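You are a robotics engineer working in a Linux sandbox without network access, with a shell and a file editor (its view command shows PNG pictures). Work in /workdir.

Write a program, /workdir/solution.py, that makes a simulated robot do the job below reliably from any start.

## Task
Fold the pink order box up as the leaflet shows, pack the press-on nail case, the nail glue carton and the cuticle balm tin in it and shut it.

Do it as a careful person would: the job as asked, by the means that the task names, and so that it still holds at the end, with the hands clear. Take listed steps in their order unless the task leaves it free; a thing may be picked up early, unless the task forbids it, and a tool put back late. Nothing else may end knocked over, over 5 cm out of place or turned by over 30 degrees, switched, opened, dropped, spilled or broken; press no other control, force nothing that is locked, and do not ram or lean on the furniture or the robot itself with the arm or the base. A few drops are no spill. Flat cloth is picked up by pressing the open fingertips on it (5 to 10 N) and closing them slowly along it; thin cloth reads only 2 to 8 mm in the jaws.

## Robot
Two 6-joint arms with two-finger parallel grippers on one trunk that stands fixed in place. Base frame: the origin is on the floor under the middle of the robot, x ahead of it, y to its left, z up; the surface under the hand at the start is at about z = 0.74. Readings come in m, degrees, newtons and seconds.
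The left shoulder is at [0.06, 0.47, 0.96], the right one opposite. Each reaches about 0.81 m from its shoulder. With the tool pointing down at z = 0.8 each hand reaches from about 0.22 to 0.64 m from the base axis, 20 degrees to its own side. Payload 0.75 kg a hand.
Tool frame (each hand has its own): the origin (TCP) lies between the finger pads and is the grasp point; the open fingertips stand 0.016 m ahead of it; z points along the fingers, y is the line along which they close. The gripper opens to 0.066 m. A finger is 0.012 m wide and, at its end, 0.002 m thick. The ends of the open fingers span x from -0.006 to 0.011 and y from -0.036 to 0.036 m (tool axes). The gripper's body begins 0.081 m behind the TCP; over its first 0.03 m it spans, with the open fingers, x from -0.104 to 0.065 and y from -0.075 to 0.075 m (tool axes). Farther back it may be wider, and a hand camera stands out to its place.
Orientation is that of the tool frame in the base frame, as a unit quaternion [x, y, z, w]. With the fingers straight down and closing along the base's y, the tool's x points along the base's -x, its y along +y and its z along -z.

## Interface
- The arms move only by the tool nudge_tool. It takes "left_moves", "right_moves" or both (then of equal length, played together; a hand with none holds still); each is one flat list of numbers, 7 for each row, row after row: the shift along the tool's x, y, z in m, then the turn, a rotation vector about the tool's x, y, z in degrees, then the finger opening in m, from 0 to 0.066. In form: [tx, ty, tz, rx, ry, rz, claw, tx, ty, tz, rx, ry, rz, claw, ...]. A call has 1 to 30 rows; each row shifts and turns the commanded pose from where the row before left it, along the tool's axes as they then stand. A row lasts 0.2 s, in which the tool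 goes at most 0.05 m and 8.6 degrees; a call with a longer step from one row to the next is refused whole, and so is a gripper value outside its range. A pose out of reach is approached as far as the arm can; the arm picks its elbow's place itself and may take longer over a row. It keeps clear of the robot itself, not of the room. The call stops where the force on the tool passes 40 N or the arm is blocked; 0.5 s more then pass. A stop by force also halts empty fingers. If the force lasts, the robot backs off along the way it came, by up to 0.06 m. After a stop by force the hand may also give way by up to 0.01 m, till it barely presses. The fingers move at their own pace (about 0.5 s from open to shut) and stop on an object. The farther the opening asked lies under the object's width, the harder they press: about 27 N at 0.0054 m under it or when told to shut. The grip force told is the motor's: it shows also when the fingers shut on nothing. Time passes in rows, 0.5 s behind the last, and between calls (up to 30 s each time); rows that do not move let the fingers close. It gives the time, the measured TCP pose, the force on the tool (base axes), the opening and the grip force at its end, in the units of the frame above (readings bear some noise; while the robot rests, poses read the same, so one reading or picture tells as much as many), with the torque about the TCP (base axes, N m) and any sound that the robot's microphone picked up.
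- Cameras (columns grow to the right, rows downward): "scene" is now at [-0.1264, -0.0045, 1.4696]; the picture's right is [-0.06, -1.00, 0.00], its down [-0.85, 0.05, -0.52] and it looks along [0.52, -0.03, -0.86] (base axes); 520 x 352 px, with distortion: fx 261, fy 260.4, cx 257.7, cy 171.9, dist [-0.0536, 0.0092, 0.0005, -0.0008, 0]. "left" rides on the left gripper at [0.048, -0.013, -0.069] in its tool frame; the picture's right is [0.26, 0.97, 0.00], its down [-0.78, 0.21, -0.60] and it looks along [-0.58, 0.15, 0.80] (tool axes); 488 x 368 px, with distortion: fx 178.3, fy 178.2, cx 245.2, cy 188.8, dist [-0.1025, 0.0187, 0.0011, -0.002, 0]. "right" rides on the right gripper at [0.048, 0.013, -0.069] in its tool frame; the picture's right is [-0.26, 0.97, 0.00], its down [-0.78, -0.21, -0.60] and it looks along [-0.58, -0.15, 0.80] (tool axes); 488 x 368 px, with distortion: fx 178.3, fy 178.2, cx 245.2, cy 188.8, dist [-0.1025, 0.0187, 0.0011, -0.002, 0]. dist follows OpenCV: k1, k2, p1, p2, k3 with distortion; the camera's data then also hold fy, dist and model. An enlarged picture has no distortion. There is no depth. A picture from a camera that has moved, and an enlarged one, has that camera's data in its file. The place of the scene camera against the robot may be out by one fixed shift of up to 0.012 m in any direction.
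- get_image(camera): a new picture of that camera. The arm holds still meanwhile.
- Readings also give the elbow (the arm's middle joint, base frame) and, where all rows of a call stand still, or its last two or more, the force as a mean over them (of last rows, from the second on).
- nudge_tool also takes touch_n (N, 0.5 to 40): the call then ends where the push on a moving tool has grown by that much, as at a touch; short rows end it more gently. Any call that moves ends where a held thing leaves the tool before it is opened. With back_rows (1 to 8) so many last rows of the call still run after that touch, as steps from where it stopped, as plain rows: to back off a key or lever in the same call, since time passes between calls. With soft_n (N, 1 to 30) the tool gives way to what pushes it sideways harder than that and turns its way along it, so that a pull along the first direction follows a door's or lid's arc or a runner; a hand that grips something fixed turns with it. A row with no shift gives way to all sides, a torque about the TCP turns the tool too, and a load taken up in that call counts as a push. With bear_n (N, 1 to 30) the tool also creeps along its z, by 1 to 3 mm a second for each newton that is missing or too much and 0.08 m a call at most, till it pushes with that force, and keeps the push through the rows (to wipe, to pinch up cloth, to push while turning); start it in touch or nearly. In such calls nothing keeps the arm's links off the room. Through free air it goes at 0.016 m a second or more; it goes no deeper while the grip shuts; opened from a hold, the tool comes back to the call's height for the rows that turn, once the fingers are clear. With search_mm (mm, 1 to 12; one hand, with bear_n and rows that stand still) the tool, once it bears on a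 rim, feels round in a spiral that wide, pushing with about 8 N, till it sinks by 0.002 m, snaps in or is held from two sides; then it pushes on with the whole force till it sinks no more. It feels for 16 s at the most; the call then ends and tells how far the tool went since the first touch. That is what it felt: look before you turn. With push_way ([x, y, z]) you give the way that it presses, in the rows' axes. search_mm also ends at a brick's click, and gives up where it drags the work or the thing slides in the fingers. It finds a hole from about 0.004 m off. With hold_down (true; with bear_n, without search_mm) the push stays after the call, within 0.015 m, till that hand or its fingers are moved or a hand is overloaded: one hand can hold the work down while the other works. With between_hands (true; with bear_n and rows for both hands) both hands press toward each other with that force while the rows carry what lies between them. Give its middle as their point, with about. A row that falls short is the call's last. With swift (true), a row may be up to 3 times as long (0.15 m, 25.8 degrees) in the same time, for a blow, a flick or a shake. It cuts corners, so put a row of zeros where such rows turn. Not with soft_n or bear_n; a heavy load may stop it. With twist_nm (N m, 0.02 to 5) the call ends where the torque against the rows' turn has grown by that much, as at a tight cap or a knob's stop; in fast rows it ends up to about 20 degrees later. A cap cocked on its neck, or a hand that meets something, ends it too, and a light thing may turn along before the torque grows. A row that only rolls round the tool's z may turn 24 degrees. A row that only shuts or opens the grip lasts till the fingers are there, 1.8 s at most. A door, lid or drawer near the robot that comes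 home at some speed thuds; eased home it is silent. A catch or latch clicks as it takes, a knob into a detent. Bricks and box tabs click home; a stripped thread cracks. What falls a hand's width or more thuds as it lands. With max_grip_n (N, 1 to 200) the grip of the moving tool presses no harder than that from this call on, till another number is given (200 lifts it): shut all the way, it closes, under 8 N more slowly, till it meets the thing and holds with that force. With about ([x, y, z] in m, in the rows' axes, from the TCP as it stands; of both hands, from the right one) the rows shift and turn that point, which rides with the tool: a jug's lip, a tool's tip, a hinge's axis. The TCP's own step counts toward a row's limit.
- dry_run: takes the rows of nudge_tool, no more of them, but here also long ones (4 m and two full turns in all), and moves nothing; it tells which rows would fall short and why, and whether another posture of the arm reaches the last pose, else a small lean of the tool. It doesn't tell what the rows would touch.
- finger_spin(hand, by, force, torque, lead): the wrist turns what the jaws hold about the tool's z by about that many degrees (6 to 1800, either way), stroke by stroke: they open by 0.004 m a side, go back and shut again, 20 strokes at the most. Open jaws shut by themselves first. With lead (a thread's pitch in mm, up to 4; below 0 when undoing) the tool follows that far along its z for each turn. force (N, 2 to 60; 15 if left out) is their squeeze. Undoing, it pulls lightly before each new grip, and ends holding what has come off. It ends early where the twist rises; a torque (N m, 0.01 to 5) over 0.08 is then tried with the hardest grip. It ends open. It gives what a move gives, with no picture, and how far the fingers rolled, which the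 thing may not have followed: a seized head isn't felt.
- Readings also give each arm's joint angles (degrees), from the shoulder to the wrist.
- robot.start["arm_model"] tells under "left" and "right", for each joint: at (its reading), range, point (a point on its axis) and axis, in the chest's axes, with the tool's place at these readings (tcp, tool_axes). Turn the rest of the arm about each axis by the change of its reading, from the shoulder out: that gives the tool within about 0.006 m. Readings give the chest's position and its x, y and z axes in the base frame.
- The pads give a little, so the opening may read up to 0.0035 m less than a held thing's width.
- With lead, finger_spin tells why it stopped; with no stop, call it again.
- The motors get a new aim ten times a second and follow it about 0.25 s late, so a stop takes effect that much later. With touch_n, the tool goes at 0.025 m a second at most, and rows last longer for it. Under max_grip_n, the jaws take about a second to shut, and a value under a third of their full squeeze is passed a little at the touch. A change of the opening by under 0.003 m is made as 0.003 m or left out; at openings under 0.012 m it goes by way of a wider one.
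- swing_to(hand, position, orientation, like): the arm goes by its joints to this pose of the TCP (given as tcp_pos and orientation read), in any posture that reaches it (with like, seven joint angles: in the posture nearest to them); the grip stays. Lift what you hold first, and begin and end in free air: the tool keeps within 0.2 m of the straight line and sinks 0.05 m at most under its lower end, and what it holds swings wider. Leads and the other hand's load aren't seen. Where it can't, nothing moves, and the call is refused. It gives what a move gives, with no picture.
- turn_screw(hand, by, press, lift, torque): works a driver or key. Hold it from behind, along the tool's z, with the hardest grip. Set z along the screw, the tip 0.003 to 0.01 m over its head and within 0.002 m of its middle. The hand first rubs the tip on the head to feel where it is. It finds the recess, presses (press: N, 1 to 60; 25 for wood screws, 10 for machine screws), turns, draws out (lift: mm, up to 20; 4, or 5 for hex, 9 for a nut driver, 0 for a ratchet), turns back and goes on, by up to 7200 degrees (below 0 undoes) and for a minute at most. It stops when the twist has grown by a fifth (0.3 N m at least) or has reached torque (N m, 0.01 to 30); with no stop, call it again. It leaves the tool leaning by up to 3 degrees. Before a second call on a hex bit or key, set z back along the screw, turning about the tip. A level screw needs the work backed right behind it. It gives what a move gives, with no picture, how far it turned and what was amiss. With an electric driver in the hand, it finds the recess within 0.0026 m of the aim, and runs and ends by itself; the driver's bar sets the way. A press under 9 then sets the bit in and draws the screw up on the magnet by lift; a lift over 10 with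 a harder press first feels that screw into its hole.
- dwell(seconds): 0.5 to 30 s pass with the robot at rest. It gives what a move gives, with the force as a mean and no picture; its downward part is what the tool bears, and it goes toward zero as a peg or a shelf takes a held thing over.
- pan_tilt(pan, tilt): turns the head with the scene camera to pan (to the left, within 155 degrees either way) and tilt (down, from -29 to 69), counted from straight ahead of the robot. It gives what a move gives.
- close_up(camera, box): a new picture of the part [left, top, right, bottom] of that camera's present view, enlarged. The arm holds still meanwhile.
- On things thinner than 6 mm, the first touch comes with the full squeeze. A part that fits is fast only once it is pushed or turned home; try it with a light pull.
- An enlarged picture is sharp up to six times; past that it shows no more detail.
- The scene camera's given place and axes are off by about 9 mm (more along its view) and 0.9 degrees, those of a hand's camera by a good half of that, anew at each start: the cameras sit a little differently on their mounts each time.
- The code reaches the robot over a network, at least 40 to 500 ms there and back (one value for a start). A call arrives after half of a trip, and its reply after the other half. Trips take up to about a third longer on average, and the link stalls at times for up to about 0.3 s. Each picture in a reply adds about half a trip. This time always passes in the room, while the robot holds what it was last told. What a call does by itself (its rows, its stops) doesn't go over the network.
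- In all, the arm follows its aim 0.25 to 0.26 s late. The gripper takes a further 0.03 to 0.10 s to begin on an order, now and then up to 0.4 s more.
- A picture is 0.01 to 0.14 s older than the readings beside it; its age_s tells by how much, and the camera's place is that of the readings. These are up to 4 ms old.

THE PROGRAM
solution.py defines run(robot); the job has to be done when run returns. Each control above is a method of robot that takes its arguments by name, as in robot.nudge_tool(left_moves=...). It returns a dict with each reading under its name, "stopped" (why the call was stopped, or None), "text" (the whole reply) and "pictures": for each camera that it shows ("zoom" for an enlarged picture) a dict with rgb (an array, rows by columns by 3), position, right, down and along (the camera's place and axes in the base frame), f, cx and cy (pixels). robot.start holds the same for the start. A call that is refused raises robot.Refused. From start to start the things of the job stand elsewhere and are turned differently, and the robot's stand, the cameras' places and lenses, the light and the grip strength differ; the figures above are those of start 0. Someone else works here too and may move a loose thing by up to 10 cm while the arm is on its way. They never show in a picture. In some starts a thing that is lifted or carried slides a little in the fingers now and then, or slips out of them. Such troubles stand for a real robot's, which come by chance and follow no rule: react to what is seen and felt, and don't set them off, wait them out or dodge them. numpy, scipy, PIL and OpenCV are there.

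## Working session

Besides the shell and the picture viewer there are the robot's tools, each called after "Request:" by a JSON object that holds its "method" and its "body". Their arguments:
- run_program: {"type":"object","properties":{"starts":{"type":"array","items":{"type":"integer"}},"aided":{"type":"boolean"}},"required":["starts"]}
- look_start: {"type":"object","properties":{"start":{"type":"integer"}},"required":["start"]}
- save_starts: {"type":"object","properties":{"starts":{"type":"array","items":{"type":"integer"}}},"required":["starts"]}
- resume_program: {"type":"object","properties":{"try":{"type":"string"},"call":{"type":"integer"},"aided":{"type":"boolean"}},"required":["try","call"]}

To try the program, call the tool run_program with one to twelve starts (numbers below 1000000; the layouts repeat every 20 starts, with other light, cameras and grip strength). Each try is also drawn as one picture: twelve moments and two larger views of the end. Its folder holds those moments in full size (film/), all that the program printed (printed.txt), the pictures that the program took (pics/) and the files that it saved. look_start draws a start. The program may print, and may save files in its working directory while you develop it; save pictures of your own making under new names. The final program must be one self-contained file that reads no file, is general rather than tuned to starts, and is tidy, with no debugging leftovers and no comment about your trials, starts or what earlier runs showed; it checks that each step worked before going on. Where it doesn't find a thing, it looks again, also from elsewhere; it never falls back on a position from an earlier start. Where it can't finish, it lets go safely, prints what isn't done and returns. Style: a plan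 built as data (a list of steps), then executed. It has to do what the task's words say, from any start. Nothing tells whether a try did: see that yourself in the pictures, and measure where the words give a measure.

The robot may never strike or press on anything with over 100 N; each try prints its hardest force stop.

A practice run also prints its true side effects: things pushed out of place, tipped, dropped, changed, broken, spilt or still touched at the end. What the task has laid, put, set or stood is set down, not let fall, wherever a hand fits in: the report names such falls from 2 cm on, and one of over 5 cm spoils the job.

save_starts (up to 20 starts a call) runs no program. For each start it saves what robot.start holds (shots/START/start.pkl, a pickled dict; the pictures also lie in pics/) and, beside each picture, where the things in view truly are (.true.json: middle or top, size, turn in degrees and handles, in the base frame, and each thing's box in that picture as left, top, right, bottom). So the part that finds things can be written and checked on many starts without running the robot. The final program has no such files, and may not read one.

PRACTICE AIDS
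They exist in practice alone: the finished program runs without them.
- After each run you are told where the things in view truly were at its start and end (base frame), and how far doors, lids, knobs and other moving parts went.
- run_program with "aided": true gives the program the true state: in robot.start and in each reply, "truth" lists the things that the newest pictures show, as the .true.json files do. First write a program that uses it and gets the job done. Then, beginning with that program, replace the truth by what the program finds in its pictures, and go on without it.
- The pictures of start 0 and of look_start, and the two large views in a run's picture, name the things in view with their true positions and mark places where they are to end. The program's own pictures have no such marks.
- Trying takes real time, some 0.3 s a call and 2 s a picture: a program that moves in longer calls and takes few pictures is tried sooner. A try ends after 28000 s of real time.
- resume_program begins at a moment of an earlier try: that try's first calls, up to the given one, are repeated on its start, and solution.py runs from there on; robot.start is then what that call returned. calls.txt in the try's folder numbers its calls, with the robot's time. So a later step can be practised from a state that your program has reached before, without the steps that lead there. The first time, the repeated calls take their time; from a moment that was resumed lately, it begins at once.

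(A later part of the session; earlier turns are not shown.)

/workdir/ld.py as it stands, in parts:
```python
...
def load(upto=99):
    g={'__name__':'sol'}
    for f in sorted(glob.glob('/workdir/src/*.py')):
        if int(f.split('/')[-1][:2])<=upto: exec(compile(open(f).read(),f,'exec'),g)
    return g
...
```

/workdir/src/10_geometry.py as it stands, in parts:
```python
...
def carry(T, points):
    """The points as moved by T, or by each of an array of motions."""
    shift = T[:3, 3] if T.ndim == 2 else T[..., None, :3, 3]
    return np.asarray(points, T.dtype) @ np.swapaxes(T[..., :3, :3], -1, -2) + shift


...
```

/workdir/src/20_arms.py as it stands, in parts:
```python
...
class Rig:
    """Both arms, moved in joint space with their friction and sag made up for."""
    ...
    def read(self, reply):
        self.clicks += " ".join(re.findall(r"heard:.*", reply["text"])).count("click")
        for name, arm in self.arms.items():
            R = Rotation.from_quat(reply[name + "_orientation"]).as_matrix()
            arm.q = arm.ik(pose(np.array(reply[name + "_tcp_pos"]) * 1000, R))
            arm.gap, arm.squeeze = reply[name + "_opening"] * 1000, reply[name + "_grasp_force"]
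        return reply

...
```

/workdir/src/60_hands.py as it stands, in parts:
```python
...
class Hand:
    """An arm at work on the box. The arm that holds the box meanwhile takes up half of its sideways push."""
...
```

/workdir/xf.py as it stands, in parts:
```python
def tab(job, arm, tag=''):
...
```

```bash
cd /workdir && cat src/60_hands.py src/80_job.py src/90_plan.py
```

```text
# ---------------------------------------------------------------- a hand at work

# A waypoint's frame lies between the ends of the fingers and is given in the box's axes, as is its push.
# angles holds the creases that are bent meanwhile. A hand can take each frame in two ways, half a turn apart.
Waypoint = namedtuple("Waypoint", "frame opening push angles", defaults=(NONE, {}))
FLIPS = np.array([pose(-TIP), pose(R=rot_z(180)) @ pose(-TIP)])


def jaws(heading, roll=0.0, pitch=0.0):
    """Fingers down, closing along the heading; roll lifts the front finger, which is the one on the heading's side."""
    return rot_z(heading) @ rot_y(-roll) @ rot_x(pitch) @ np.array([[0, 1, 0], [1, 0, 0], [0, 0, -1.0]])


def by_rear_finger(point, R, opening, push=NONE, angles=None):
    """The waypoint that puts the lowest corner of the rear fingertip at the point."""
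    corner = [-np.clip(100 * R[2, 0], -5, 5), -opening / 2 - 0.6, 0]
    return Waypoint(pose(point - R @ corner, R), opening, push, angles or {})


def pinch(angles, name, point, heading, opening=0.0, back=0.0):
    """A pinch on a panel. The point and the way the fingers point are given as on the flat blank."""
    fingers = rot_z(heading)[:, 0]
    frame = pose(np.r_[point, CARD / 2][:3] - back * fingers, np.stack([np.cross(UP, fingers), UP, fingers], 1))
    return Waypoint(panel_poses(angles)[name] @ frame, opening, NONE, angles)


def aside(waypoint, shift, **changes):
    """The waypoint shifted, with no push."""
    return waypoint._replace(frame=pose(shift) @ waypoint.frame, **{"push": NONE, **changes})


class Hand:
    """An arm at work on the box. The arm that holds the box meanwhile takes up half of its sideways push."""

    def __init__(self, job, arm, flip=0, holder=None):
        self.job, self.rig, self.arm, self.flip, self.holder = job, job.rig, arm, flip, holder

    def tool(self, waypoint):
        return self.job.box @ waypoint.frame @ FLIPS[self.flip]

    @property
    def rear_tip(self):
        return carry(inverse(self.job.box) @ self.arm.tool @ inverse(FLIPS[self.flip]), -self.arm.gap / 2 * Y)

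    def miss(self, waypoint):
        """From the rear fingertip to where it should be."""
        return carry(waypoint.frame, -waypoint.opening / 2 * Y) - self.rear_tip

    def hop(self, waypoint, load=()):
        self.job.hop(self.arm, self.tool(waypoint), waypoint.opening, load)

    def go(self, *waypoints, speed=60.0, rest=0, settle=False):
        axes, holder = self.job.box[:3, :3], self.holder
        track = self.rig.track(self.arm, [(self.tool(w), w.opening, axes @ w.push) for w in waypoints], speed)
        tracks = {self.arm: track}
        if holder:
            tracks[holder] = [(holder.goal, 0.0, np.r_[-0.5 * push[:2], holder.push[2]]) for _, _, push in track]
        self.rig.play(tracks, rest)
        if settle:
            self.rig.settle(self.arm)

    def follow(self, waypoints, most=12.0):
        """Along the waypoints against a load: the push is raised until the fingertip keeps up."""
        extra = 0.0
        self.go(waypoints[0], speed=30, rest=1)
        for before, waypoint in zip(waypoints, waypoints[1:]):
            way = unit(self.miss(waypoint) - self.miss(before))
            for _ in range(4):
                self.go(waypoint._replace(push=waypoint.push + extra * way), speed=30)
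                miss = self.miss(waypoint)
                if np.linalg.norm(miss) > 20:
                    raise Trouble(f"the {self.arm.name} finger slipped or stuck")
                extra = np.clip(extra + 0.7 * (miss @ way) / self.arm.give(self.job.box[:3, :3] @ way), -4, most)
                if miss @ way < (1 if waypoint is waypoints[-1] else 4):
                    break

    def take(self, thinnest, thickest, force=200):
        """Shut the fingers on something of about that thickness."""
        if not thinnest < self.rig.grip(self.arm, 0, max_grip_n=force) < thickest:
            raise Trouble(f"the {self.arm.name} hand closed to {self.arm.gap:.1f} mm")

    def keep(self, thinnest):
        if self.arm.gap < thinnest:
            raise Trouble(f"it slipped out of the {self.arm.name} hand")
# ---------------------------------------------------------------- the job

PARK = {"left": pose([300, 400, 1010], aim(0, 0)), "right": pose([290, -400, 1020], aim(0, 0))}


class Job:
    """What is known of the box and the things around it, and the means to look, to move and to do a task."""

    def __init__(self, robot):
        self.robot, self.rig, self.ground = robot, Rig(robot), Ground()
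        self.place, self.angles = None, dict.fromkeys(CREASES, 0.0)
        self.scene_fix, self.overview = np.zeros(6), None
        self.found, self.low_spots = {}, []
        self.overfolded, self.attempts, self.busy = {}, Counter(), []

    @property
    def box(self):
        return on_table(self.place)

    def contains(self, place):
        return np.all(np.abs(carry(inverse(self.box), np.r_[place[:2], 0])[:2]) < [SIDE_X, WALL_Y])

    def overfold(self, name, usual, wanted, most):
        """How far to bend a crease so that it springs back to the wanted angle."""
        if name not in self.overfolded or self.angles[name] < 60:
            return usual
        return min(most, self.overfolded[name] + (wanted - self.angles[name]) / 0.62)

    # ---- looking

    def scene(self, points=None):
        """A picture of the whole scene, or of the part around the points."""
        if points is None:
            reply = self.robot.get_image(camera="scene")
        else:
            uv, size = self.overview.project(points)[0], self.overview.size
            half = np.clip(np.max((np.ptp(uv, axis=0) + 22) / size), 1 / 6, 1) * size / 2
            middle = np.clip((uv.min(0) + uv.max(0)) / 2, half, size - half)
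            reply = self.robot.close_up(camera="scene", box=[int(round(v)) for v in (*middle - half, *middle + half)])
        picture = Picture(next(iter(reply["pictures"].values())))
        picture.camera = nudged(picture.given, self.scene_fix)
        return picture

    def hand_picture(self, arm):
        picture = Picture(self.robot.get_image(camera=arm.name)["pictures"][arm.name])
        picture.camera = arm.tool @ arm.mount
        return picture

    def observe(self, chains=(), trust=0.0):
        """Measure the box's place and the angles of those creases anew; tells how far the box has moved."""
        before, angles, points = self.box, self.angles, card_points(self.angles)

        def fit_near(place):
            return BoxFit([self.scene(carry(on_table(place), points))], place, angles).run(chains, trust)

        fit = fit_near(self.place)
        if fit.support < 0.6:
            wide = BoxFit([self.scene()], self.place, angles).run(chains, trust, lost=True)
            fit = max(fit, fit_near(wide.place), key=lambda fit: fit.support)
        if fit.support < 0.45:
            raise Trouble("the box was not found again")
        sought = {name for chain in chains for name in chain}
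        self.place = fit.place
        self.angles = {name: new if name in sought or abs(new - angles[name]) > 8 else angles[name] for name, new in fit.angles.items()}
        return np.linalg.norm(carry(self.box, points) - carry(before, points), axis=1).max()

    def locate(self, article):
        """Find an article where it was last seen, or else anywhere in view."""
        def near(place):
            picture = self.scene(carry(on_table(place), grid([-75, 75], [-75, 75], [10])))
            floor = CARD if self.contains(place) else BOARD_HEIGHT * stands_on_board(picture, place)
            found = match_article(picture, article, place, 24, floor, 1.0)
            return found if article.depth or found.score < 0.3 else face_article(picture, article, found)

        found = near(self.found[article.name].place) if article.name in self.found else Found(None, 0, 0)
        if found.score < 0.55:
            rough = match_article(self.scene(), article, np.array([480.0, 0]), 480, BOARD_HEIGHT, 3.0)
            found = max(found, near(rough.place) if rough.score else found, key=lambda found: found.score)
        if found.score < 0.3:
            raise Trouble(f"the {article.name} was not found")
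        self.found[article.name] = found
        return found

    def survey(self):
        self.overview = self.scene()
        for article in ARTICLES:
            rough = match_article(self.overview, article, np.array([480.0, 0]), 480, BOARD_HEIGHT, 3.0)
            if rough.score > 0.45 and not self.contains(rough.place):
                self.low_spots.append(rough.place[:2])
                self.found[article.name] = rough
        self.ground.survey(self.overview, self.place, self.angles, self.low_spots)

    def find_blank(self):
        for pan, tilt in ((0, 56), (35, 52), (-35, 52), (0, 40), (0, 56)):
            self.robot.pan_tilt(pan=pan, tilt=tilt)
            self.place, share = find_flat_blank(self.scene())
            if share > 0.5:
                return self.survey()
        raise Trouble("the flat box was not found")

    def calibrate(self):
        """Find the blank and show it to both hands from several sides; tells whether all views agree."""
        for arm in self.rig.arms.values():
            self.park(arm)
        self.find_blank()
        scene, views = self.scene(carry(self.box, RIM_POINTS)), []
        rim = sight_rim(scene, self.place)
        for arm in self.rig.arms.values():
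            lens = Picture(self.robot.start["pictures"][arm.name])
            for k, T in enumerate(survey_poses(arm, lens, self.box, self.ground)):
                self.hop(arm, T, (OPEN, 45.0)[k % 2])
                self.rig.dwell(1)
                picture = self.hand_picture(arm)
                views.append(HandView(arm, arm.q, arm.gap, picture, sight_rim(picture, self.place)))
            self.park(arm)
        views = [view for view in views if len(view.rim.points) > 25]
        if len(rim.points) < 60 or min(sum(view.arm is arm for view in views) for arm in self.rig.arms.values()) < 3:
            return False
        self.place, self.scene_fix, worst = calibrate(list(self.rig.arms.values()), self.place, scene, rim, views)
        self.low_spots = []
        self.survey()
        return worst < 0.7 and self.observe() < 4

    # ---- moving

    def hop(self, arm, T, opening, load=()):
        """Through free air to a tool pose, in an arc that keeps clear of the box, the other arm and all else."""
        other = next(other for other in self.rig.arms.values() if other is not arm)
        card = np.zeros((0, 3)) if self.place is None else carry(self.box, card_points(self.angles))
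        first, last, shares = arm.goal + arm.offset, arm.ik(T), steps(0, 1, 1 / 16)[:, None]
        home = arm.ik(PARK[arm.name]) - (first + last) / 2

        def arc(lift, retreat):
            detour = retreat * home * [1, 1, 1, 0, 0, 0] + lift * np.array([0, -1, 0, 0, 1, 0])
            return np.array([arm.fk(q) for q in first + shares * (last - first) + np.minimum(1, 2 - np.abs(4 * shares - 2)) * detour])

        def merit(bulge):
            tools = arc(*bulge)[1:-1]
            ends = carry(tools, np.vstack([[TIP - 35 * Y, TIP + 35 * Y], *load]))
            gaps = [hand_gap(tools, card, max(opening, arm.gap)), self.ground.hand_room(tools), self.ground.gap(ends).min(1),
                    np.linalg.norm(ends[:, :, None] - card[::2], axis=-1).min((1, 2), initial=99), ends[..., 2].min(1) - TABLE_Z - 20,
                    hand_gap(tools, carry(other.target, hand_points(other.gap)), OPEN) - 15,
                    hand_gap(tools, other.forearm(other.target)) - 30, 30 + 5 * arm.slack(arm.joints_for(tools))]
            gaps = np.minimum(np.min(gaps, 0), 28)
            return gaps.min() + 0.5 * gaps.mean() - 0.25 * bulge[0] - 5 * bulge[1]

        tools = arc(*max(itertools.product((0, 4, 8, 14, 22), (0, 0.4, 0.8)), key=merit))
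        self.rig.play({arm: self.rig.track(arm, [(T, opening, NONE) for T in tools[4::4]], 220, by_joints=True)}, rest=2)

    def park(self, arm):
        for _ in range(3):
            if self.attempt("going home", self.hop, arm, PARK[arm.name], OPEN):
                break
        self.rig.anchor(arm, PARK[arm.name])
        self.busy = [other for other in self.busy if other is not arm]

    def let_go(self, arm):
        T, opening = arm.tool, 0.0 if arm.gap < 0.8 else min(OPEN, arm.gap + 16)
        self.rig.play({arm: self.rig.track(arm, [(T, arm.opening, NONE), (T, opening, NONE)], 60)}, rest=3, max_grip_n=200)
        ways = [raised(T @ pose(-back * UP), up) for back, up in ((25, 45), (0, 60), (45, 0))]
        way = max(ways, key=lambda T: min(0, arm.slack(arm.joints_for(T)), self.ground.hand_room(T)))
        self.rig.play({arm: self.rig.track(arm, [(way, opening, NONE)], 60)})

    def withdraw(self):
        """Let go of everything and bring the hands home, the last one in first."""
        for arm in self.busy[::-1]:
            self.attempt("letting go", self.let_go, arm)
            self.park(arm)

    @staticmethod
    def attempt(name, action, *arguments):
        try:
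            action(*arguments)
        except Trouble as trouble:
            print(f"Trouble with {name}: {trouble}.")
            return False
        return True

    def arrive(self, hand, waypoint):
        """Come to a waypoint above the box, and see that the box is still where it was."""
        self.busy.append(hand.arm)
        hand.hop(waypoint)
        if self.observe() > 8:
            raise Trouble("the box has been moved")

    def transfer(self, transfer):
        hand, grip = Hand(self, transfer.arm, transfer.flip), transfer.grip
        self.arrive(hand, aside(grip, 55 * UP))
        hand.go(aside(grip, 10 * UP), settle=True)
        hand.go(grip, speed=30, rest=1)
        if not grip.push.any():
            hand.take(0.8, 12)
            grip = aside(grip, 2 * UP, opening=0.0)
        hand.go(grip, *(grip._replace(frame=inverse(self.box) @ box @ grip.frame) for box in on_table(transfer.route[1:])), rest=1)
        self.place = transfer.route[-1]
        hand.go(aside(transfer.grip, NONE, opening=grip.opening), settle=not grip.push.any())
        self.rig.grip(hand.arm, transfer.grip.opening)
        hand.go(aside(transfer.grip, 55 * UP))
        self.park(hand.arm)

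    def perform(self, task, choice):
        hand, way = Hand(self, choice.worker, choice.flip, choice.holder), task.way(*choice.style)
        if choice.holder:
            holder = Hand(self, choice.holder)
            self.arrive(holder, aside(choice.hold, 60 * UP))
            holder.go(aside(choice.hold, 8 * UP), speed=100, settle=True)
            holder.go(choice.hold._replace(push=-task.hold_force * UP), speed=30, rest=1)
        self.arrive(hand, task.entry(*choice.style))
        task.perform(hand, *choice.style)
        hand.go(way[-1], speed=90)
        self.angles.update(task.outcome)
        self.park(hand.arm)
        if choice.holder:
            holder.go(choice.hold, aside(choice.hold, 60 * UP), speed=90)
            self.park(holder.arm)

    def advance(self, tasks):
        """Do the first task that can be done here; move the box beforehand where the hands would have too little room."""
        options = [Options(task) for task in tasks]
        for wanted in (7, 2, 0, None):
            choices = [option.choose(self.place) for option in options]
            task, choice = max(zip(tasks, choices), key=lambda pair: min(pair[1].margin, 7))
            if wanted is None or choice.margin >= wanted:
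                break
            self.survey()
            transfer = better_station(self, options, max(choice.margin + 3, 0))
            if not transfer:
                break
            self.attempt("moving the box", self.transfer, transfer)
            self.withdraw()
            self.observe()
        if choice.margin < -2:
            raise Trouble(f"there is no place where the hands could work on the {task.name}")
        smooth = self.attempt("the " + task.name, self.perform, task, choice)
        self.withdraw()
        self.observe(task.chains, trust=4.0 * smooth)
        self.attempts.update([task.name, (task.name, choice.worker.name, (choice.style, choice.flip))])

    def complete(self, step):
        for _ in range(step.rounds):
            tasks = step.tasks(self)
            if not tasks:
                return
            self.advance(tasks)
        if step.tasks(self):
            raise Trouble("too many attempts failed")
# ---------------------------------------------------------------- the plan

def sides_left(job):
    return [(RaiseSide if job.angles[side + " side"] > 8 else LiftEdge)(job, side) for side in SIDES if job.angles[side + " side"] < 85]


def ears_left(job):
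    return [TurnEar(job, side, end) for end in ("back", "front") for side in SIDES if abs(job.angles[f"{side} {end} ear"] - 90.5) > 7]


def front_left(job):
    if job.angles["front"] > 80 and job.angles["top"] + job.angles["inner"] > 160 and (job.rig.clicks or job.attempts["front wall"] > 2):
        return []
    return [BuildFront("front wall", job) if job.angles["top"] > 32 else CurlFront(job)]


def lid_left(job):
    if job.angles["back"] + job.angles["lid"] > 34:
        return [StandLid("back wall", job)] if job.angles["back"] < job.angles["lid"] + 8 else []
    return [LiftLid("lid's edge", job) if on_panel(job.angles, "flap", 0, EDGE_Y, 0)[2] < 9 else RaiseLid("open lid", job)]


def wings_left(job):
    return [TurnWing(job, side) for side in SIDES if abs(job.angles[side + " wing"] - 92) > 8]


def flap_left(job):
    return [] if 45 < job.angles["flap"] < 68 and job.angles["lid"] < 29 else [BendFlap("flap", job)]


def articles_left(job):
    """The first article that does not lie in its place."""
    for article in ARTICLES:
        spot = carry(inverse(job.box), np.r_[job.locate(article).place[:2], 0])
        if np.linalg.norm(spot[:2] - article.slot[:2]) > 14:
            return [Pack(job, article)]
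    return []


def shutting_left(job):
    return [] if job.angles["back"] + job.angles["lid"] > 172 else flap_left(job) or [ShutLid("lid", job)]


Step = namedtuple("Step", "goal tasks rounds")
PLAN = [Step("stand both sides up", sides_left, 14),
        Step("turn the four ears in", ears_left, 10),
        Step("raise the front wall and lock the inner wall", front_left, 9),
        Step("raise the back wall and the lid", lid_left, 8),
        Step("fold the lid's wings in", wings_left, 6),
        Step("fold the lid's flap in", flap_left, 4),
        Step("pack the three articles", articles_left, 10),
        Step("shut the lid", shutting_left, 7)]


def run(robot):
    job, left = Job(robot), list(PLAN)
    try:
        if not any(job.calibrate() for _ in range(3)):
            raise Trouble("the arms could not be calibrated")
        while left:
            job.complete(left[0])
            print(f"Done: {left.pop(0).goal}.")
    except Trouble as trouble:
        print(f"Stopped: {trouble}. Not done: {'; '.join(step.goal for step in left)}.")
```

```bash
cd /workdir && cat xf.py dbg.py mk.py x1.py; cat src/30_box.py
```

```text
def tab(job, arm, tag=''):
    job.robot.truth = {}
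    job.robot.get_image(camera=arm.name)
    if not all('pink order box ' + n in job.robot.truth for n in ('front wall', 'wall top', 'inner wall')):
        t = dict(job.robot.truth); job.robot.close_up(camera='scene', box=PEEK(job)); job.robot.truth.update(t)
    place, a = true_state(job.robot.truth, LAST or job.angles); LAST.update(a)
    E = inverse(job.box) @ job.D @ on_table(place) if place is not None else np.eye(4)
    p = on_panel(a, 'inner', 0, -166.8)
    print(f'  {tag} {job.robot.n} f/t/i {a["front"]:.1f} {a["top"]:.1f} {a["inner"]:.1f} tab {p[1]:.1f} {p[2]:.1f} ears {a["left front ear"]:.0f} {a["right front ear"]:.0f} box', np.r_[E[:2, 3], heading_of(E[:, 0])],
          'gap %.1f G %.0f' % (arm.gap, job.robot.reply[arm.name + '_grasp_force']), 'tip', tip_of(job, arm), '' if 'inner' in KNOWN else '?')
LAST = {}
def tip_of(job, arm):
    tips = [carry(inverse(job.box) @ arm.tool, TIP + s * arm.gap / 2 * Y) for s in (-1, 1)]
    return min(tips, key=lambda p: p[1])


# ---- development aids (never part of the final program)
import pickle, base64, zlib, time
np.set_printoptions(precision=1, suppress=True, linewidth=170)
TRUE_PTS = {'front': ('front wall', (0, -66.6), (0, -90.1)), 'top': ('wall top', (0, -113.6), (0, -117.1)), 'inner': ('inner wall', (0, -120.4), (0, -143.6)),
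            'back': ('back wall', (0, 66.6), (0, 90.2)), 'lid': ('lid', (0, 113.7), (0, 175.2)), 'flap': ('lid flap', (0, 236.5), (0, 255.7))}
for _h, _s in (('left', -1), ('right', 1)):
    TRUE_PTS.update({_h + ' side': (_h + ' side', (_s * 81.5, 0), (_s * 105.1, 0)), _h + ' front ear': (_h + ' front ear', (_s * 105.8, -63.2), (_s * 105, -92.5)),
                     _h + ' back ear': (_h + ' back ear', (_s * 105.8, 63.2), (_s * 105, 89.8)), _h + ' wing': (_h + ' lid wing', (_s * 77, 175.3), None)})
KNOWN = []
def short(name): return ''.join(w[0] for w in name.split()) if ' ' in name else name
def true_state(truth, angles):
    angles = dict(angles); P, W = [], []; KNOWN[:] = [k for k, v in TRUE_PTS.items() if 'pink order box ' + v[0] in truth]
    for k, (nm, piv, cen) in TRUE_PTS.items():
        t = truth.get('pink order box ' + nm)
        if t: angles[k] = t['now']
    poses = panel_poses(angles)
    for k, (nm, piv, cen) in TRUE_PTS.items():
        t = truth.get('pink order box ' + nm)
        if t:
            P.append(carry(poses[k], [*piv, 1.5])); W.append(t['pivot'])
            if cen: P.append(carry(poses[k], [*cen, 1.5])); W.append(t['centre'])
    if len(P) < 4: return None, angles
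    P, W = np.array(P)[:, :2], np.array(W)[:, :2] * 1000
    p, w = P - P.mean(0), W - W.mean(0)
    yaw = np.degrees(np.arctan2(np.sum(p[:, 0] * w[:, 1] - p[:, 1] * w[:, 0]), np.sum(p * w)))
    return np.r_[W.mean(0) - rot_z(yaw)[:2, :2] @ P.mean(0), yaw], angles
class Spy:
    def __init__(self, robot, n=0):
        self._r, self.n, self.start, self.Refused, self.truth, self.t, self.pics = robot, n, robot.start, robot.Refused, {}, 0, 0
    def __getattr__(self, name):
        f = getattr(self._r, name)
        def call(**kw):
            r = f(**kw); self.n += 1; self.t = r.get('time_s', self.t)
            if 'time_s' in r: self.reply = r
            if r.get('pictures'):
                self.pics += 1
                if 'scene' in kw.get('camera', ''): self.truth = {}
                self.truth.update({t['name']: t for t in r.get('truth', [])})
            extra = [l for l in r['text'].split('\n') if not l.startswith(('left_', 'right_', 'chest', 'head', 'time_s', 'taken', 'stops so far', 'hardest press')) and 'joints allow' not in l]
            if extra and name not in ('close_up', 'get_image'): print('   #', self.n, extra)
            return r
        return call
def patch(cls, name):
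    def deco(new):
        old = getattr(cls, name)
        setattr(cls, name, lambda self, *a, **k: new(old, self, *a, **k))
    return deco
def checkpoint(job):
    s = {k: v for k, v in vars(job).items() if k not in ('robot', 'rig', 'ground', 'overview', 'found', 'busy', 'said', 'D')}
    s['arms'] = {n: vars(a) for n, a in job.rig.arms.items()}; s['clicks'] = job.rig.clicks; s['step'] = STEP[0]
    s['ground'] = {k: v.astype(np.float16) if v.dtype.kind == 'f' else v for k, v in vars(job.ground).items()}
    s['overview'] = {k: v for k, v in vars(job.overview).items() if k not in ('rgb', 'free')}
    s['found'] = {k: tuple(v) for k, v in job.found.items()}; s['D'] = getattr(job, 'D', None)
    open(f'ck_{job.robot.n}.pkl', 'wb').write(zlib.compress(pickle.dumps(s)))
def restore(robot):
    s = pickle.loads(zlib.decompress(base64.b64decode(SAVED))); job = Job(Spy(robot, SAVED_CALL))
    for n, v in s.pop('arms').items(): vars(job.rig.arms[n]).update(v)
    job.rig.clicks = s.pop('clicks'); STEP[0] = s.pop('step')
    vars(job.ground).update({k: v.astype(float) if v.dtype.kind == 'f' else v for k, v in s.pop('ground').items()})
    job.overview = object.__new__(Picture); vars(job.overview).update(s.pop('overview'))
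    if 'failures' in s: s['attempts'] = s.pop('failures')
    job.found = {k: Found(*v) for k, v in s.pop('found').items()}; vars(job).update(s)
    return job
STEP, FITS, OBS = [0], [], []
@patch(BoxFit, 'run')
def _(old, self, *a, **k):
    FITS.append(self); return old(self, *a, **k)
@patch(Job, 'observe')
def _(old, job, chains=(), *a, **k):
    del FITS[:]; before = (job.place.copy(), dict(job.angles))
    try: moved = old(job, chains, *a, **k)
    except Trouble: print('  SEE failed', job.robot.n, [round(f.support, 2) for f in FITS]); raise
    place, true = true_state(job.robot.truth, job.angles); names = [n for c in chains for n in c]; line = ''
    if place is not None:
        if getattr(job, 'D', None) is None: job.D = job.box @ inverse(on_table(place)); print('  D', job.place - place)
        E = inverse(job.D @ on_table(place)) @ job.box; e = np.r_[E[:2, 3], heading_of(E[:, 0])]
        W = job.D @ on_table(place)
        OBS.append(dict(n=job.robot.n, before=before, chains=chains, keys=[int(p.rgb.sum()) for p in FITS[0].pictures], cams=[p.camera for p in FITS[0].pictures], place=np.r_[W[:2, 3], heading_of(W[:, 0])], true={k: true[k] for k in KNOWN}))
        pickle.dump(OBS, open('obs.pkl', 'wb'))
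        if np.abs(e).max() > 2.5 or VERBOSE: line = f' err {e}'
        names += [n for n in CREASES if n not in names and abs(true[n] - job.angles[n]) > (5 if n != 'top' else 12)]
    sup = [round(float(f.support), 2) for f in FITS]
    if chains or len(names) > 1 or moved > 6 or min(sup) < 0.65 or VERBOSE:
        print(f'  see {job.robot.n} {sup} mv {moved:.0f}{line}', ' '.join(f'{short(n)} {job.angles[n]:.0f}' + (f'/{true[n]:.0f}' if n in KNOWN else '') for n in names))
    return moved
@patch(Job, 'advance')
def _(old, job, tasks, *a):
    if job.robot.n > STOP_CALL or sum(v for k, v in job.attempts.items() if k == tasks[0].name) >= STOP_TRIES: raise Trouble('debug stop')
    checkpoint(job); job.t0 = time.process_time(); job.ck = job.robot.n
    return old(job, tasks, *a)
@patch(Job, 'perform')
def _(old, job, task, c):
    hold = '' if c.hold is None else f' hold {c.hold.frame[:3, 3].round()} lean {np.degrees(np.arccos(-c.hold.frame[2, 2])):.0f}'
    print(f'@{job.ck} t{job.robot.t:.0f} {task.name}: {c.worker.name[0].upper()}{c.style}{c.flip} m{c.margin:.0f}{hold} cpu {time.process_time() - job.t0:.0f}')
    return old(job, task, c)
@patch(Job, 'transfer')
def _(old, job, t):
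    print(f'@{job.ck} t{job.robot.t:.0f} move {t.arm.name[0].upper()} {job.place.round()} > {t.route[5].round()} > {t.route[-1].round()} cpu {time.process_time() - job.t0:.0f}')
    return old(job, t)
@patch(Job, 'locate')
def _(old, job, article):
    f = old(job, article); t = next((v for k, v in job.robot.truth.items() if article.name in k), None); line = ''
    if t and getattr(job, 'D', None) is not None:
        p = carry(job.D, np.array(t['centre']) * 1000); line = f' err {f.place[:2] - p[:2]} yaw {wrap(2 * (f.place[2] - t["yaw"])) / 2:.0f} z {p[2] - TABLE_Z:.0f}'
    if VERBOSE or f.score < 0.5 or (line and np.abs(f.place[:2] - p[:2]).max() > 3): print(f'  {short(article.name)} {f.place.round()} in box {carry(inverse(job.box), np.r_[f.place[:2], 0])[:2]} fl {f.floor} sc {f.score:.2f}{line}')
    return f
@patch(Hand, 'take')
def _(old, hand, *a):
    old(hand, *a)
    if VERBOSE: print('   take', round(hand.arm.gap, 1))
@patch(Hand, 'go')
def _(old, hand, *w, **k):
    old(hand, *w, **k)
    if VERBOSE > 1: print('   go', hand.rig.robot.n, hand.arm.name[0], 'z %.0f' % w[-1].frame[2, 3], 'miss', hand.miss(w[-1]), 'push', w[-1].push, 'gap %.1f' % hand.arm.gap, 'G', hand.rig.robot.reply[hand.arm.name + '_grasp_force'])
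    if VERBOSE > 2: peek(hand.job, hand.arm)
SAID = {}
def peek(job, arm):
    job.robot.close_up(camera='scene', box=PEEK(job)); job.robot.get_image(camera=arm.name); job.robot.n
    place, true = true_state(job.robot.truth, job.angles); new = {k: true[k] for k in KNOWN if abs(true[k] - SAID.get(k, job.angles[k])) > 1.5}; SAID.update(new)
    E = inverse(job.box) @ job.D @ on_table(place) if place is not None else np.eye(4)
    print('      ', job.robot.n, 'box', np.r_[E[:2, 3], heading_of(E[:, 0])], ' '.join(f'{short(k)} {v:.0f}' for k, v in new.items()))
def PEEK(job):
    uv = job.overview.project(carry(job.box, [0, 20, 30]))[0]; uv = np.clip(uv, [75, 51], job.overview.size - [76, 52])
    return [int(v) for v in (*uv - [74, 50], *uv + [74, 50])]
@patch(Rig, 'grip')
def _(old, rig, arm, *a, **k):
    g = old(rig, arm, *a, **k)
    if VERBOSE > 1: print('   grip', rig.robot.n, round(g, 1))
    if VERBOSE > 2: peek(JOB[0], arm)
    return g
JOB = []
_calibrate = calibrate
def calibrate(arms, place, scene, rim, views):
    r = _calibrate(arms, place, scene, rim, views)
    print('  cal', r[0], 'worst %.2f' % r[2], len(rim.points), [len(v.rim.points) for v in views])
    return r
def run(robot):
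    job = restore(robot) if SAVED else Job(Spy(robot))
    JOB.append(job)
    try:
        if not SAVED and not any(job.calibrate() for _ in range(3)): raise Trouble('calibration')
        if FIRST_STEP is not None: STEP[0] = FIRST_STEP
        EXTRA(job)
        while STEP[0] < STOP_STEP:
            job.complete(PLAN[STEP[0]]); STEP[0] += 1
        checkpoint(job); print('END', job.robot.n, 'pics', job.robot.pics, 't', job.robot.t)
    except Trouble as trouble:
        print('STOPPED', trouble, 'step', STEP[0], 'call', job.robot.n)
def EXTRA(job): pass
"""mk.py [final] [from=RUN:CALL] [steps=N] [calls=N] [v=N] [x=file]"""
import glob, sys, base64
opt = dict(a.split('=') if '=' in a else (a, 1) for a in sys.argv[1:])
text = '\n\n'.join(open(f).read() for f in sorted(glob.glob('/workdir/src/*.py')))
if 'final' not in opt:
    saved, call = None, 0
    if 'from' in opt:
        run, call = opt['from'].split(':'); saved = base64.b64encode(open(glob.glob(f'/workdir/runs/{run}*/**/ck_{call}.pkl', recursive=True)[0], 'rb').read()).decode()
    text += open('/workdir/dbg.py').read()
    text += f"SAVED, SAVED_CALL, STOP_STEP, STOP_CALL, STOP_TRIES, VERBOSE = {saved!r}, {call}, {opt.get('steps', 8)}, {opt.get('calls', 99999)}, {opt.get('tries', 99)}, {opt.get('v', 0)}\n"
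    text += f"FIRST_STEP = {opt.get('step')}\n"
    if 'x' in opt: text += open(opt['x']).read()
open('/workdir/solution.py', 'w').write(text); compile(text, 's', 'exec'); print(len(text.split('\n')), 'lines')
_dwell = Rig.dwell
def _d(rig, s):
    _dwell(rig, s)
    if s > 2: peek(JOB[0], JOB[0].busy[-1])
Rig.dwell = _d
def _perf(self, hand, *style):
    go = Hand.go
    def slow(h, *ws, **k):
        for i in range(0, len(ws), 9):
            go(h, *ws[i:i + 9], **(k if i + 9 >= len(ws) else {**k, 'rest': 0})); print('  ', {n: round(float(v)) for n, v in ws[i:i + 9][-1].angles.items()}, h.miss(ws[i:i + 9][-1]), 'gap %.0f' % h.arm.gap); peek(h.job, h.arm)
    Hand.go = slow
    try: _old(self, hand, *style)
    finally: Hand.go = go
_old, ShutLid.perform = ShutLid.perform, _perf
def EXTRA(job): job.attempts.clear()
# ---------------------------------------------------------------- the box

CARD = 3.0
SIDE_X, WALL_Y, EAR_Y, WALL = 81.5, 66.6, 63.2, 47.1
WING_X, FLAP_Y, EDGE_Y = 77.0, 236.5, 274.9

Panel = namedtuple("Panel", "parent at axis outline edges")


def _panels():
    """The flat blank. Of the edges of each outline, c marks the cut ones and - the creases."""
    def both(*half):
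        return [*half, *((-x, y) for x, y in half[::-1])]

    panels = {
        "base": Panel(None, (0, 0), X, both((81.5, -66.6), (81.5, 66.6)), "----"),
        "front": Panel("base", (0, -66.6), -X, both((81.5, -113.6), (81.5, -66.6)), "c-c-"),
        "top": Panel("front", (0, -113.6), -X, both((78.6, -120.4), (78.6, -113.6)), "c-c-"),
        "inner": Panel("top", (0, -120.4), -X,
                       both((27, -163.8), (29, -166.9), (60, -166.9), (62, -163.8), (76.1, -163.8), (78.6, -120.4)), "ccccc-cccccc"),
        "back": Panel("base", (0, 66.6), X, both((81.5, 66.6), (81.5, 113.7)), "c-c-"),
        "lid": Panel("back", (0, 113.7), X, both((77, 113.7), (77, 236.5)), "----"),
        "flap": Panel("lid", (0, 236.5), X, both((71.2, 236.5), (60.8, 274.9)), "ccc-")}
    for side, s in SIDES.items():
        for name, parent, at, axis, outline, edges in (
                ("side", "base", (81.5, 0), -s * Y, [(81.5, -63.2), (128.7, -63.2), (128.7, 63.2), (81.5, 63.2)], "-c--"),
                ("front ear", side + " side", (0, -63.2), -X,
                 [(83.2, -121.8), (117, -121.8), (126.8, -101), (126.8, -63.2), (83.2, -63.2)], "ccc-c"),
                ("back ear", side + " side", (0, 63.2), X,
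                 [(83.2, 63.2), (126.6, 63.2), (126.6, 98), (117, 116.5), (83.2, 116.5)], "-cccc"),
                ("wing", "lid", (77, 0), -s * Y,
                 [(77, 119), (87, 122.5), (97, 131.6), (108, 148), (115.6, 163), (115.6, 215.2), (77, 229.3)], "cccccc-")):
            panels[f"{side} {name}"] = Panel(parent, (s * at[0], at[1]), axis, [(s * x, y) for x, y in outline], edges)
    return panels


PANELS = _panels()
CREASES = list(PANELS)[1:]


def panel_poses(angles):
    """For each panel the motion that takes it from the flat blank to where it is."""
    poses = {"base": np.eye(4)}
    for name in CREASES:
        panel = PANELS[name]
        poses[name] = poses[panel.parent] @ about([*panel.at, CARD / 2], panel.axis, angles.get(name, 0.0))
    return poses


def on_panel(angles, name, x, y, z=CARD / 2):
    """Where a point of the flat blank has got to."""
    return carry(panel_poses(angles)[name], [x, y, z])


def carried_by(name):
    """A panel and those that turn with it."""
    names = [name]
    for other in CREASES:
        if PANELS[other].parent in names:
            names.append(other)
    return names


def _edge_samples(step=6.0):
    """Points along all edges, half way through the card: their panel, place, outward normal and whether it is cut."""
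    rows = []
    for k, panel in enumerate(PANELS.values()):
        outline = np.array([(x, y, CARD / 2) for x, y in panel.outline])
        for a, b, kind in zip(outline, np.roll(outline, -1, 0), panel.edges):
            length, normal = np.linalg.norm(b - a), np.cross(unit(b - a), UP)
            count = int((length - 2) / step)
            rows += [(k, a + (b - a) * (2 + (i + 0.5) / count * (length - 4)) / length,
                      normal * np.sign(normal @ (a - outline.mean(0))), kind == "c") for i in range(count)]
    return [np.array(column) for column in zip(*rows)]


def _panel_chart():
    chart = np.full((2 * CHART_MIDDLE, 2 * CHART_MIDDLE), -1, np.int16)
    for k, panel in enumerate(PANELS.values()):
        cv2.fillPoly(chart, [np.round((np.array(panel.outline) + CHART_MIDDLE)[:, ::-1] * 16).astype(np.int32)], k, shift=4)
    return chart


def panel_at(points):
    """The number of the panel at each point of the flat blank, or -1."""
    cell = np.clip(points[..., :2] + CHART_MIDDLE + 0.5, 0, 2 * CHART_MIDDLE - 1).astype(np.int16)
    return PANEL_CHART[cell[..., 0], cell[..., 1]]


CHART_MIDDLE = 300
PANEL_CHART = _panel_chart()
EDGE_PANEL, EDGE_POINT, EDGE_OUT, EDGE_CUT = _edge_samples()
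ON_RIM = EDGE_CUT & (panel_at(EDGE_POINT + 4 * EDGE_OUT) < 0) & (panel_at(EDGE_POINT + 9 * EDGE_OUT) < 0)
RIM_POINTS, RIM_NORMALS = EDGE_POINT[ON_RIM] + CARD / 2 * UP, EDGE_OUT[ON_RIM]
FACE_POINT = grid(np.arange(-120, 121, 20), np.arange(-150, 271, 20), [CARD / 2])
CARD_POINT = np.vstack([EDGE_POINT[::2], FACE_POINT[panel_at(FACE_POINT) >= 0]])
CARD_PANEL = np.r_[EDGE_PANEL[::2], panel_at(FACE_POINT)[panel_at(FACE_POINT) >= 0]]


def card_points(angles):
    """Points all over the card, in the box's axes."""
    poses = np.array(list(panel_poses(angles).values()))[CARD_PANEL]
    return np.einsum("nij,nj->ni", poses[:, :3, :3], CARD_POINT) + poses[:, :3, 3]


def raised_points(angles):
    points = card_points(angles)
    return points[points[:, 2] > 8]
```

```bash
cd /workdir && python3 - <<'E'
import json,glob
for s in (3,5):
    f=sorted(glob.glob(f'shots/{s}/**/*scene*.true.json',recursive=True))[0]
    t=json.load(open(f))
    t=t if isinstance(t,list) else t.get('things',t)
    for x in t:
        if any(k in x['name'] for k in ('front wall','wall top','inner wall')): print(s,x)
E
grep -n "wall top\|front wall\|see" runs/088_start3/printed.txt | tail -22; cat src/20_arms.py
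```

```text
3 {'name': 'pink order box front wall', 'centre': [0.268, -0.054, 0.741], 'moves': 'turns', 'axis': [0.76, 0.65, 0.0], 'pivot': [0.284, -0.072, 0.741], 'now': -0.0, 'shut_open': [90.0, 0.0], 'box': [295, 198, 333, 238]}
3 {'name': 'pink order box wall top', 'centre': [0.251, -0.033, 0.741], 'moves': 'turns', 'axis': [0.76, 0.65, 0.0], 'pivot': [0.253, -0.036, 0.741], 'now': -0.0, 'shut_open': [90.0, 0.0], 'box': [294, 204, 313, 234]}
3 {'name': 'pink order box inner wall', 'centre': [0.234, -0.013, 0.741], 'handles': [[0.224, -0.002, 0.741]], 'moves': 'turns', 'axis': [0.76, 0.65, 0.0], 'pivot': [0.249, -0.031, 0.741], 'now': 0.0, 'shut_open': [90.0, 0.0], 'box': [282, 204, 311, 233]}
5 {'name': 'pink order box front wall', 'centre': [0.276, -0.064, 0.741], 'moves': 'turns', 'axis': [0.83, 0.56, 0.0], 'pivot': [0.289, -0.084, 0.741], 'now': -0.0, 'shut_open': [90.0, 0.0], 'box': [259, 219, 302, 259]}
5 {'name': 'pink order box inner wall', 'centre': [0.246, -0.02, 0.741], 'handles': [[0.238, -0.008, 0.741]], 'moves': 'turns', 'axis': [0.83, 0.56, 0.0], 'pivot': [0.259, -0.039, 0.741], 'now': 0.0, 'shut_open': [90.0, 0.0], 'box': [247, 227, 281, 258]}
5 {'name': 'pink order box wall top', 'centre': [0.261, -0.042, 0.741], 'moves': 'turns', 'axis': [0.83, 0.56, 0.0], 'pivot': [0.263, -0.045, 0.741], 'now': -0.0, 'shut_open': [90.0, 0.0], 'box': [259, 225, 283, 258]}
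28:@439 t1063 front wall: L(-24,)1 m13 hold [ 0. 34.  3.] lean 32 cpu 1
29:  see 442 [0.88] mv 0 top 56/5 inner 14/67
30:  see 450 [0.89] mv 2 top 56/5 inner 14/67
32:Trouble with the front wall: the inner wall did not stay down.
33:  see 482 [0.93] mv 14 front 49 top 64/13 inner 29/80
34:@482 t1158 front wall: L(-24,)1 m10 hold [ 0. 34.  3.] lean 32 cpu 1
35:  see 485 [0.93] mv 0 top 64/13 inner 29/80
36:  see 493 [0.96] mv 1 top 64/13 inner 29/80
37:  see 523 [0.94] mv 3 front 52 top 55/26 inner 50/81
38:@523 t1246 front wall: L(-24,)1 m15 hold [ 0. 27.  3.] lean 39 cpu 1
39:  see 525 [0.95] mv 0 top 55/26 inner 50/81
40:  see 531 [0.93] mv 2 top 55/26 inner 50/81
41:  see 559 [0.95] mv 5 front 50 top 58/29 inner 52/81
42:@559 t1327 front wall: L(-24,)1 m15 hold [ 0. 27.  3.] lean 39 cpu 1
43:  see 561 [0.95] mv 1 top 58/29 inner 52/81
44:  see 569 [0.93] mv 1 top 58/29 inner 52/81
46:Trouble with the front wall: the inner wall did not stay down.
47:  see 604 [0.95] mv 7 front 49 top 48/16 inner 53/80
48:@604 t1427 front wall: L(-24,)1 m12 hold [ 0. 34.  3.] lean 32 cpu 1
49:  see 607 [0.95] mv 0 top 48/16 inner 53/80
50:  see 614 [0.97] mv 1 top 48/16 inner 53/80
51:  see 646 [0.96] mv 4 front 43 top 55/29 inner 58/81
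# ---------------------------------------------------------------- arms

UPPER_ARM, ELBOW_SET, FOREARM, WRIST_TO_TCP = np.hypot(60.0, 300.0), np.degrees(np.arctan2(60, 300)), 300.0, 199.7
TIP = np.array([4.0, 0.0, 15.5])
JOINT_LAG = np.array([0.12, 0.55, 0.42, 0.2, 0.17, 0.13])
JOINT_SAG = np.array([0.0, 0.9, 0.45, 0.0, 0.0, 0.0])
JOINT_SPRING = np.array([65.0, 265.0, 227.0, 60.0, 60.0, 30.0])  # N m a radian
CAMERA_MOUNT = {"left": pose([47.8, -12.7, -69.3], rot_vec([-31.16, -23.98, 72.44])),
                "right": pose([47.8, 12.7, -69.3], rot_vec([-25.67, -33.40, 100.81]))}


class Arm:
    """One arm: its kinematics, the errors of its joint readings and the pose it was last told."""

    def __init__(self, name):
        self.name = name
        self.shoulder = np.array([60.0, -470.0 * SIDES[name], 960.0])
        self.offset, self.mount = np.zeros(6), CAMERA_MOUNT[name]
        self.sag, self.lead, self.push = JOINT_SAG, np.zeros(6), NONE
        self.q = self.goal = self.told = None
        self.opening, self.gap, self.squeeze = OPEN, OPEN, 0.0

    def fk(self, q):
        upper = rot_z(q[0]) @ rot_y(q[1] + ELBOW_SET)
        fore = rot_z(q[0]) @ rot_y(q[1] + q[2])
        R = fore @ rot_z(q[3]) @ rot_y(q[4]) @ rot_z(q[5])
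        return pose(self.shoulder + upper[:, 2] * UPPER_ARM + fore[:, 2] * FOREARM + R[:, 2] * WRIST_TO_TCP, R)

    def ik(self, T):
        """Joint angles for one pose or for an array of poses."""
        x, y, z = np.moveaxis(T[..., :3, 3] - T[..., :3, 2] * WRIST_TO_TCP - self.shoulder, -1, 0)
        bend = np.arccos(np.clip((x * x + y * y + z * z - UPPER_ARM ** 2 - FOREARM ** 2) / (2 * UPPER_ARM * FOREARM), -1, 1))
        up = np.arctan2(np.hypot(x, y), z) - np.arctan2(FOREARM * np.sin(bend), UPPER_ARM + FOREARM * np.cos(bend))
        turn, slope = np.arctan2(y, x)[..., None], (up + bend)[..., None]
        out = np.cos(turn) * T[..., 0, :3] + np.sin(turn) * T[..., 1, :3]
        v = np.cos(turn) * T[..., 1, :3] - np.sin(turn) * T[..., 0, :3]
        u, w = np.cos(slope) * out - np.sin(slope) * T[..., 2, :3], np.sin(slope) * out + np.cos(slope) * T[..., 2, :3]
        wrist = [np.arctan2(v[..., 2], u[..., 2]), np.arccos(np.clip(w[..., 2], -1, 1)), np.arctan2(w[..., 1], -w[..., 0])]
        return np.degrees(np.stack([turn[..., 0], up, bend, *wrist], -1)) + [0, -ELBOW_SET, ELBOW_SET, 0, 0, 0]

    def joints_for(self, T):
        """The readings at which the tool truly is at T."""
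        return self.ik(T) - self.offset

    @staticmethod
    def slack(q, spin=True):
        """Degrees left to the nearest joint limit or awkward posture."""
        q = np.moveaxis(q, -1, 0)
        return np.min([68 - q[1], q[1] + 60, (q[2] - 24) / 2, 160 - q[2], 120 - abs(q[3]), q[4] - 12, 122 - q[4],
                       172 - spin * abs(q[5])], 0)

    def forearm(self, T):
        """Points along the forearm for each of an array of tool poses."""
        q, wrist = self.ik(T), T[..., :3, 3] - T[..., :3, 2] * WRIST_TO_TCP
        slope = q[..., 1] + q[..., 2]
        along = np.stack([cos(q[..., 0]) * sin(slope), sin(q[..., 0]) * sin(slope), cos(slope)], -1)
        return wrist[..., None, :] - np.linspace(0, FOREARM, 7)[:, None] * along[..., None, :]

    def levers(self, q):
        """Metres that the fingertips go for a radian of each joint."""
        tips = [carry(self.fk(q + e), TIP) for e in np.vstack([np.zeros(6), 0.01 * np.eye(6)])]
        return (np.array(tips[1:]) - tips[0]) / 1000 / np.radians(0.01)

    def give(self, way):
        """Millimetres that the fingertips yield that way for each newton."""
        return 1000 * np.sum((self.levers(self.goal) @ way) ** 2 / JOINT_SPRING)

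    def command(self, q, opening, push):
        """The pose to tell the arm next, so that it comes to q and presses with that force."""
        wind_up = np.degrees(self.levers(q) @ push / JOINT_SPRING) if np.any(push) else 0
        self.lead = np.clip(self.lead + 8 * (q - self.goal), -JOINT_LAG, JOINT_LAG)
        self.goal, self.opening, self.push = q, opening, push
        self.told = self.fk(q - self.sag + self.lead + wind_up)
        return self.told

    def forget_command(self):
        """Take the measured pose as the commanded one, as the robot does at the start and after a stop."""
        self.told, self.goal, self.lead, self.sag, self.push = self.fk(self.q), self.q, np.zeros(6), JOINT_SAG, NONE

    @property
    def tool(self):
        """Where the tool truly is."""
        return self.fk(self.q + self.offset)

    @property
    def target(self):
        """Where the tool was last meant to be."""
        return self.fk(self.goal + self.offset)


class Rig:
    """Both arms, moved in joint space with their friction and sag made up for."""

    def __init__(self, robot):
        self.robot, self.clicks = robot, 0
        self.arms = {name: Arm(name) for name in SIDES}
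        self.read(robot.start)
        for arm in self.arms.values():
            arm.forget_command()

    def read(self, reply):
        self.clicks += " ".join(re.findall(r"heard:.*", reply["text"])).count("click")
        for name, arm in self.arms.items():
            R = Rotation.from_quat(reply[name + "_orientation"]).as_matrix()
            arm.q = arm.ik(pose(np.array(reply[name + "_tcp_pos"]) * 1000, R))
            arm.gap, arm.squeeze = reply[name + "_opening"] * 1000, reply[name + "_grasp_force"]
        return reply

    def anchor(self, arm, T=None):
        """Tell the arm as an absolute pose what it was last told, or else T."""
        if T is not None:
            arm.told, arm.goal, arm.lead, arm.sag, arm.push = T, arm.ik(T), np.zeros(6), JOINT_SAG, NONE
        try:
            self.read(self.robot.swing_to(hand=arm.name, position=list(arm.told[:3, 3] / 1000),
                                          orientation=list(Rotation.from_matrix(arm.told[:3, :3]).as_quat())))
        except self.robot.Refused:
            arm.forget_command()

    def send(self, tracks, **options):
        """One call with a row for each (joints, opening, push); tells how many rows were run.

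        Card that leaves the fingers stops the robot, but is no reason to give up."""
        states, moves = {arm: [dict(vars(arm))] for arm in tracks}, {arm.name + "_moves": [] for arm in tracks}
        for arm, track in tracks.items():
            for row in track:
                shift = inverse(arm.told) @ arm.command(*row)
                moves[arm.name + "_moves"] += [float(value) for value in (*shift[:3, 3] / 1000, *turn_of(shift[:3, :3]), row[1] / 1000)]
                states[arm].append(dict(vars(arm)))
        try:
            reply = self.robot.nudge_tool(**moves, **options)
        except self.robot.Refused as refusal:
            reply = {"stopped": f"refused: {refusal}"}
        why = reply["stopped"] or ("out of reach" if "short" in reply["text"] else "")
        count = int(re.search(r"row (\d+)", why).group(1)) if "left the tool" in why else len(track) * (not why)
        for arm in tracks:
            vars(arm).update(states[arm][count])
        if "text" in reply:
            self.read(reply)
        for arm in self.arms.values() if why else ():
            self.anchor(arm) if count else arm.forget_command()
        if not count:
            raise Trouble(f"a move was stopped: {why}")
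        return count

    def play(self, tracks, rest=0, **options):
        """Run {arm: [(joints, opening, push), ...]}, and then so many rows at rest."""
        first, count = 0, max(len(track) for track in tracks.values()) + rest
        tracks = {arm: list(track) + [track[-1]] * (count - len(track)) for arm, track in tracks.items()}
        while first < count:
            first += self.send({arm: track[first:first + 30] for arm, track in tracks.items()}, **options)

    @staticmethod
    def track(arm, waypoints, speed, by_joints=False):
        """Rows that lead through the waypoints (true pose, opening, push) at about that speed (mm a second)."""
        track, A, qa, opening, push = [], arm.target, arm.goal, arm.opening, arm.push
        for B, new_opening, new_push in waypoints:
            qb = arm.joints_for(B)
            if arm.slack(qb) < min(-3, arm.slack(qa)):
                raise Trouble(f"the {arm.name} hand cannot reach {B[:3, 3].round()}")
            needs = [np.linalg.norm(B[:3, 3] - A[:3, 3]) / (0.2 * speed), np.linalg.norm(turn_of(A[:3, :3].T @ B[:3, :3])) / 6,
                     np.linalg.norm(new_push - push) / 3, by_joints * np.linalg.norm((qb - qa) / [3.5, 3.5, 4, 5, 5, 6])]
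            for t in steps(0, max(needs) + 1e-6, 1)[1:] / (max(needs) + 1e-6):
                q = qa + (qb - qa) * t if by_joints else arm.joints_for(blend(A, B, t))
                track.append((q, opening + (new_opening - opening) * t, push + (new_push - push) * t))
            A, qa, opening, push = B, qb, new_opening, new_push
        return track

    def grip(self, arm, opening, **options):
        self.play({arm: [(arm.goal, opening, arm.push)]}, rest=4, **options)
        return arm.gap

    def dwell(self, seconds):
        self.read(self.robot.dwell(seconds=seconds))

    def settle(self, arm, tolerance=1.0):
        """In free air: trim the command until the tool is where it was meant to be."""
        for _ in range(4):
            if np.linalg.norm(arm.tool[:3, 3] - arm.target[:3, 3]) < tolerance:
                break
            miss = np.clip(arm.goal - arm.q, -2, 2)
            lead = np.clip(arm.lead + 12 * miss, -JOINT_LAG, JOINT_LAG)
            arm.sag = np.clip(arm.sag - 0.8 * miss * (lead * arm.lead > 0), JOINT_SAG - 1.2, JOINT_SAG + 1.2)
            arm.lead = lead
            self.play({arm: [(arm.goal, arm.opening, arm.push)]}, rest=1)
```

```bash
cd /workdir && cat > x2.py <<'E'
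exec(open('/workdir/xf.py').read()) if False else None
E
cat xf.py > x2.py; cat >> x2.py <<'E'
def watch(cls):
    old = cls.perform
    def perf(self, hand, *style):
        go, dwell = Hand.go, Rig.dwell
        def slow(h, *ws, **k):
            for i, w in enumerate(ws):
                go(h, w, **(k if i == len(ws) - 1 else {**k, 'rest': 0, 'settle': False}))
                tab(h.job, h.arm, 'to %s p %s' % (carry(w.frame, -w.opening / 2 * Y)[1:], w.push[1:]))
        def dw(rig, s): dwell(rig, s); tab(hand.job, hand.arm, 'dwell')
        Hand.go, Rig.dwell = slow, dw
        try: old(self, hand, *style)
        finally: Hand.go, Rig.dwell = go, dwell
    cls.perform = perf
E
cp x2.py xw.py; cat >> x2.py <<'E'
watch(CurlFront)
E
python3 mk.py from=088_start3:401 calls=402 x=x2.py
```

```text
2299 lines
```

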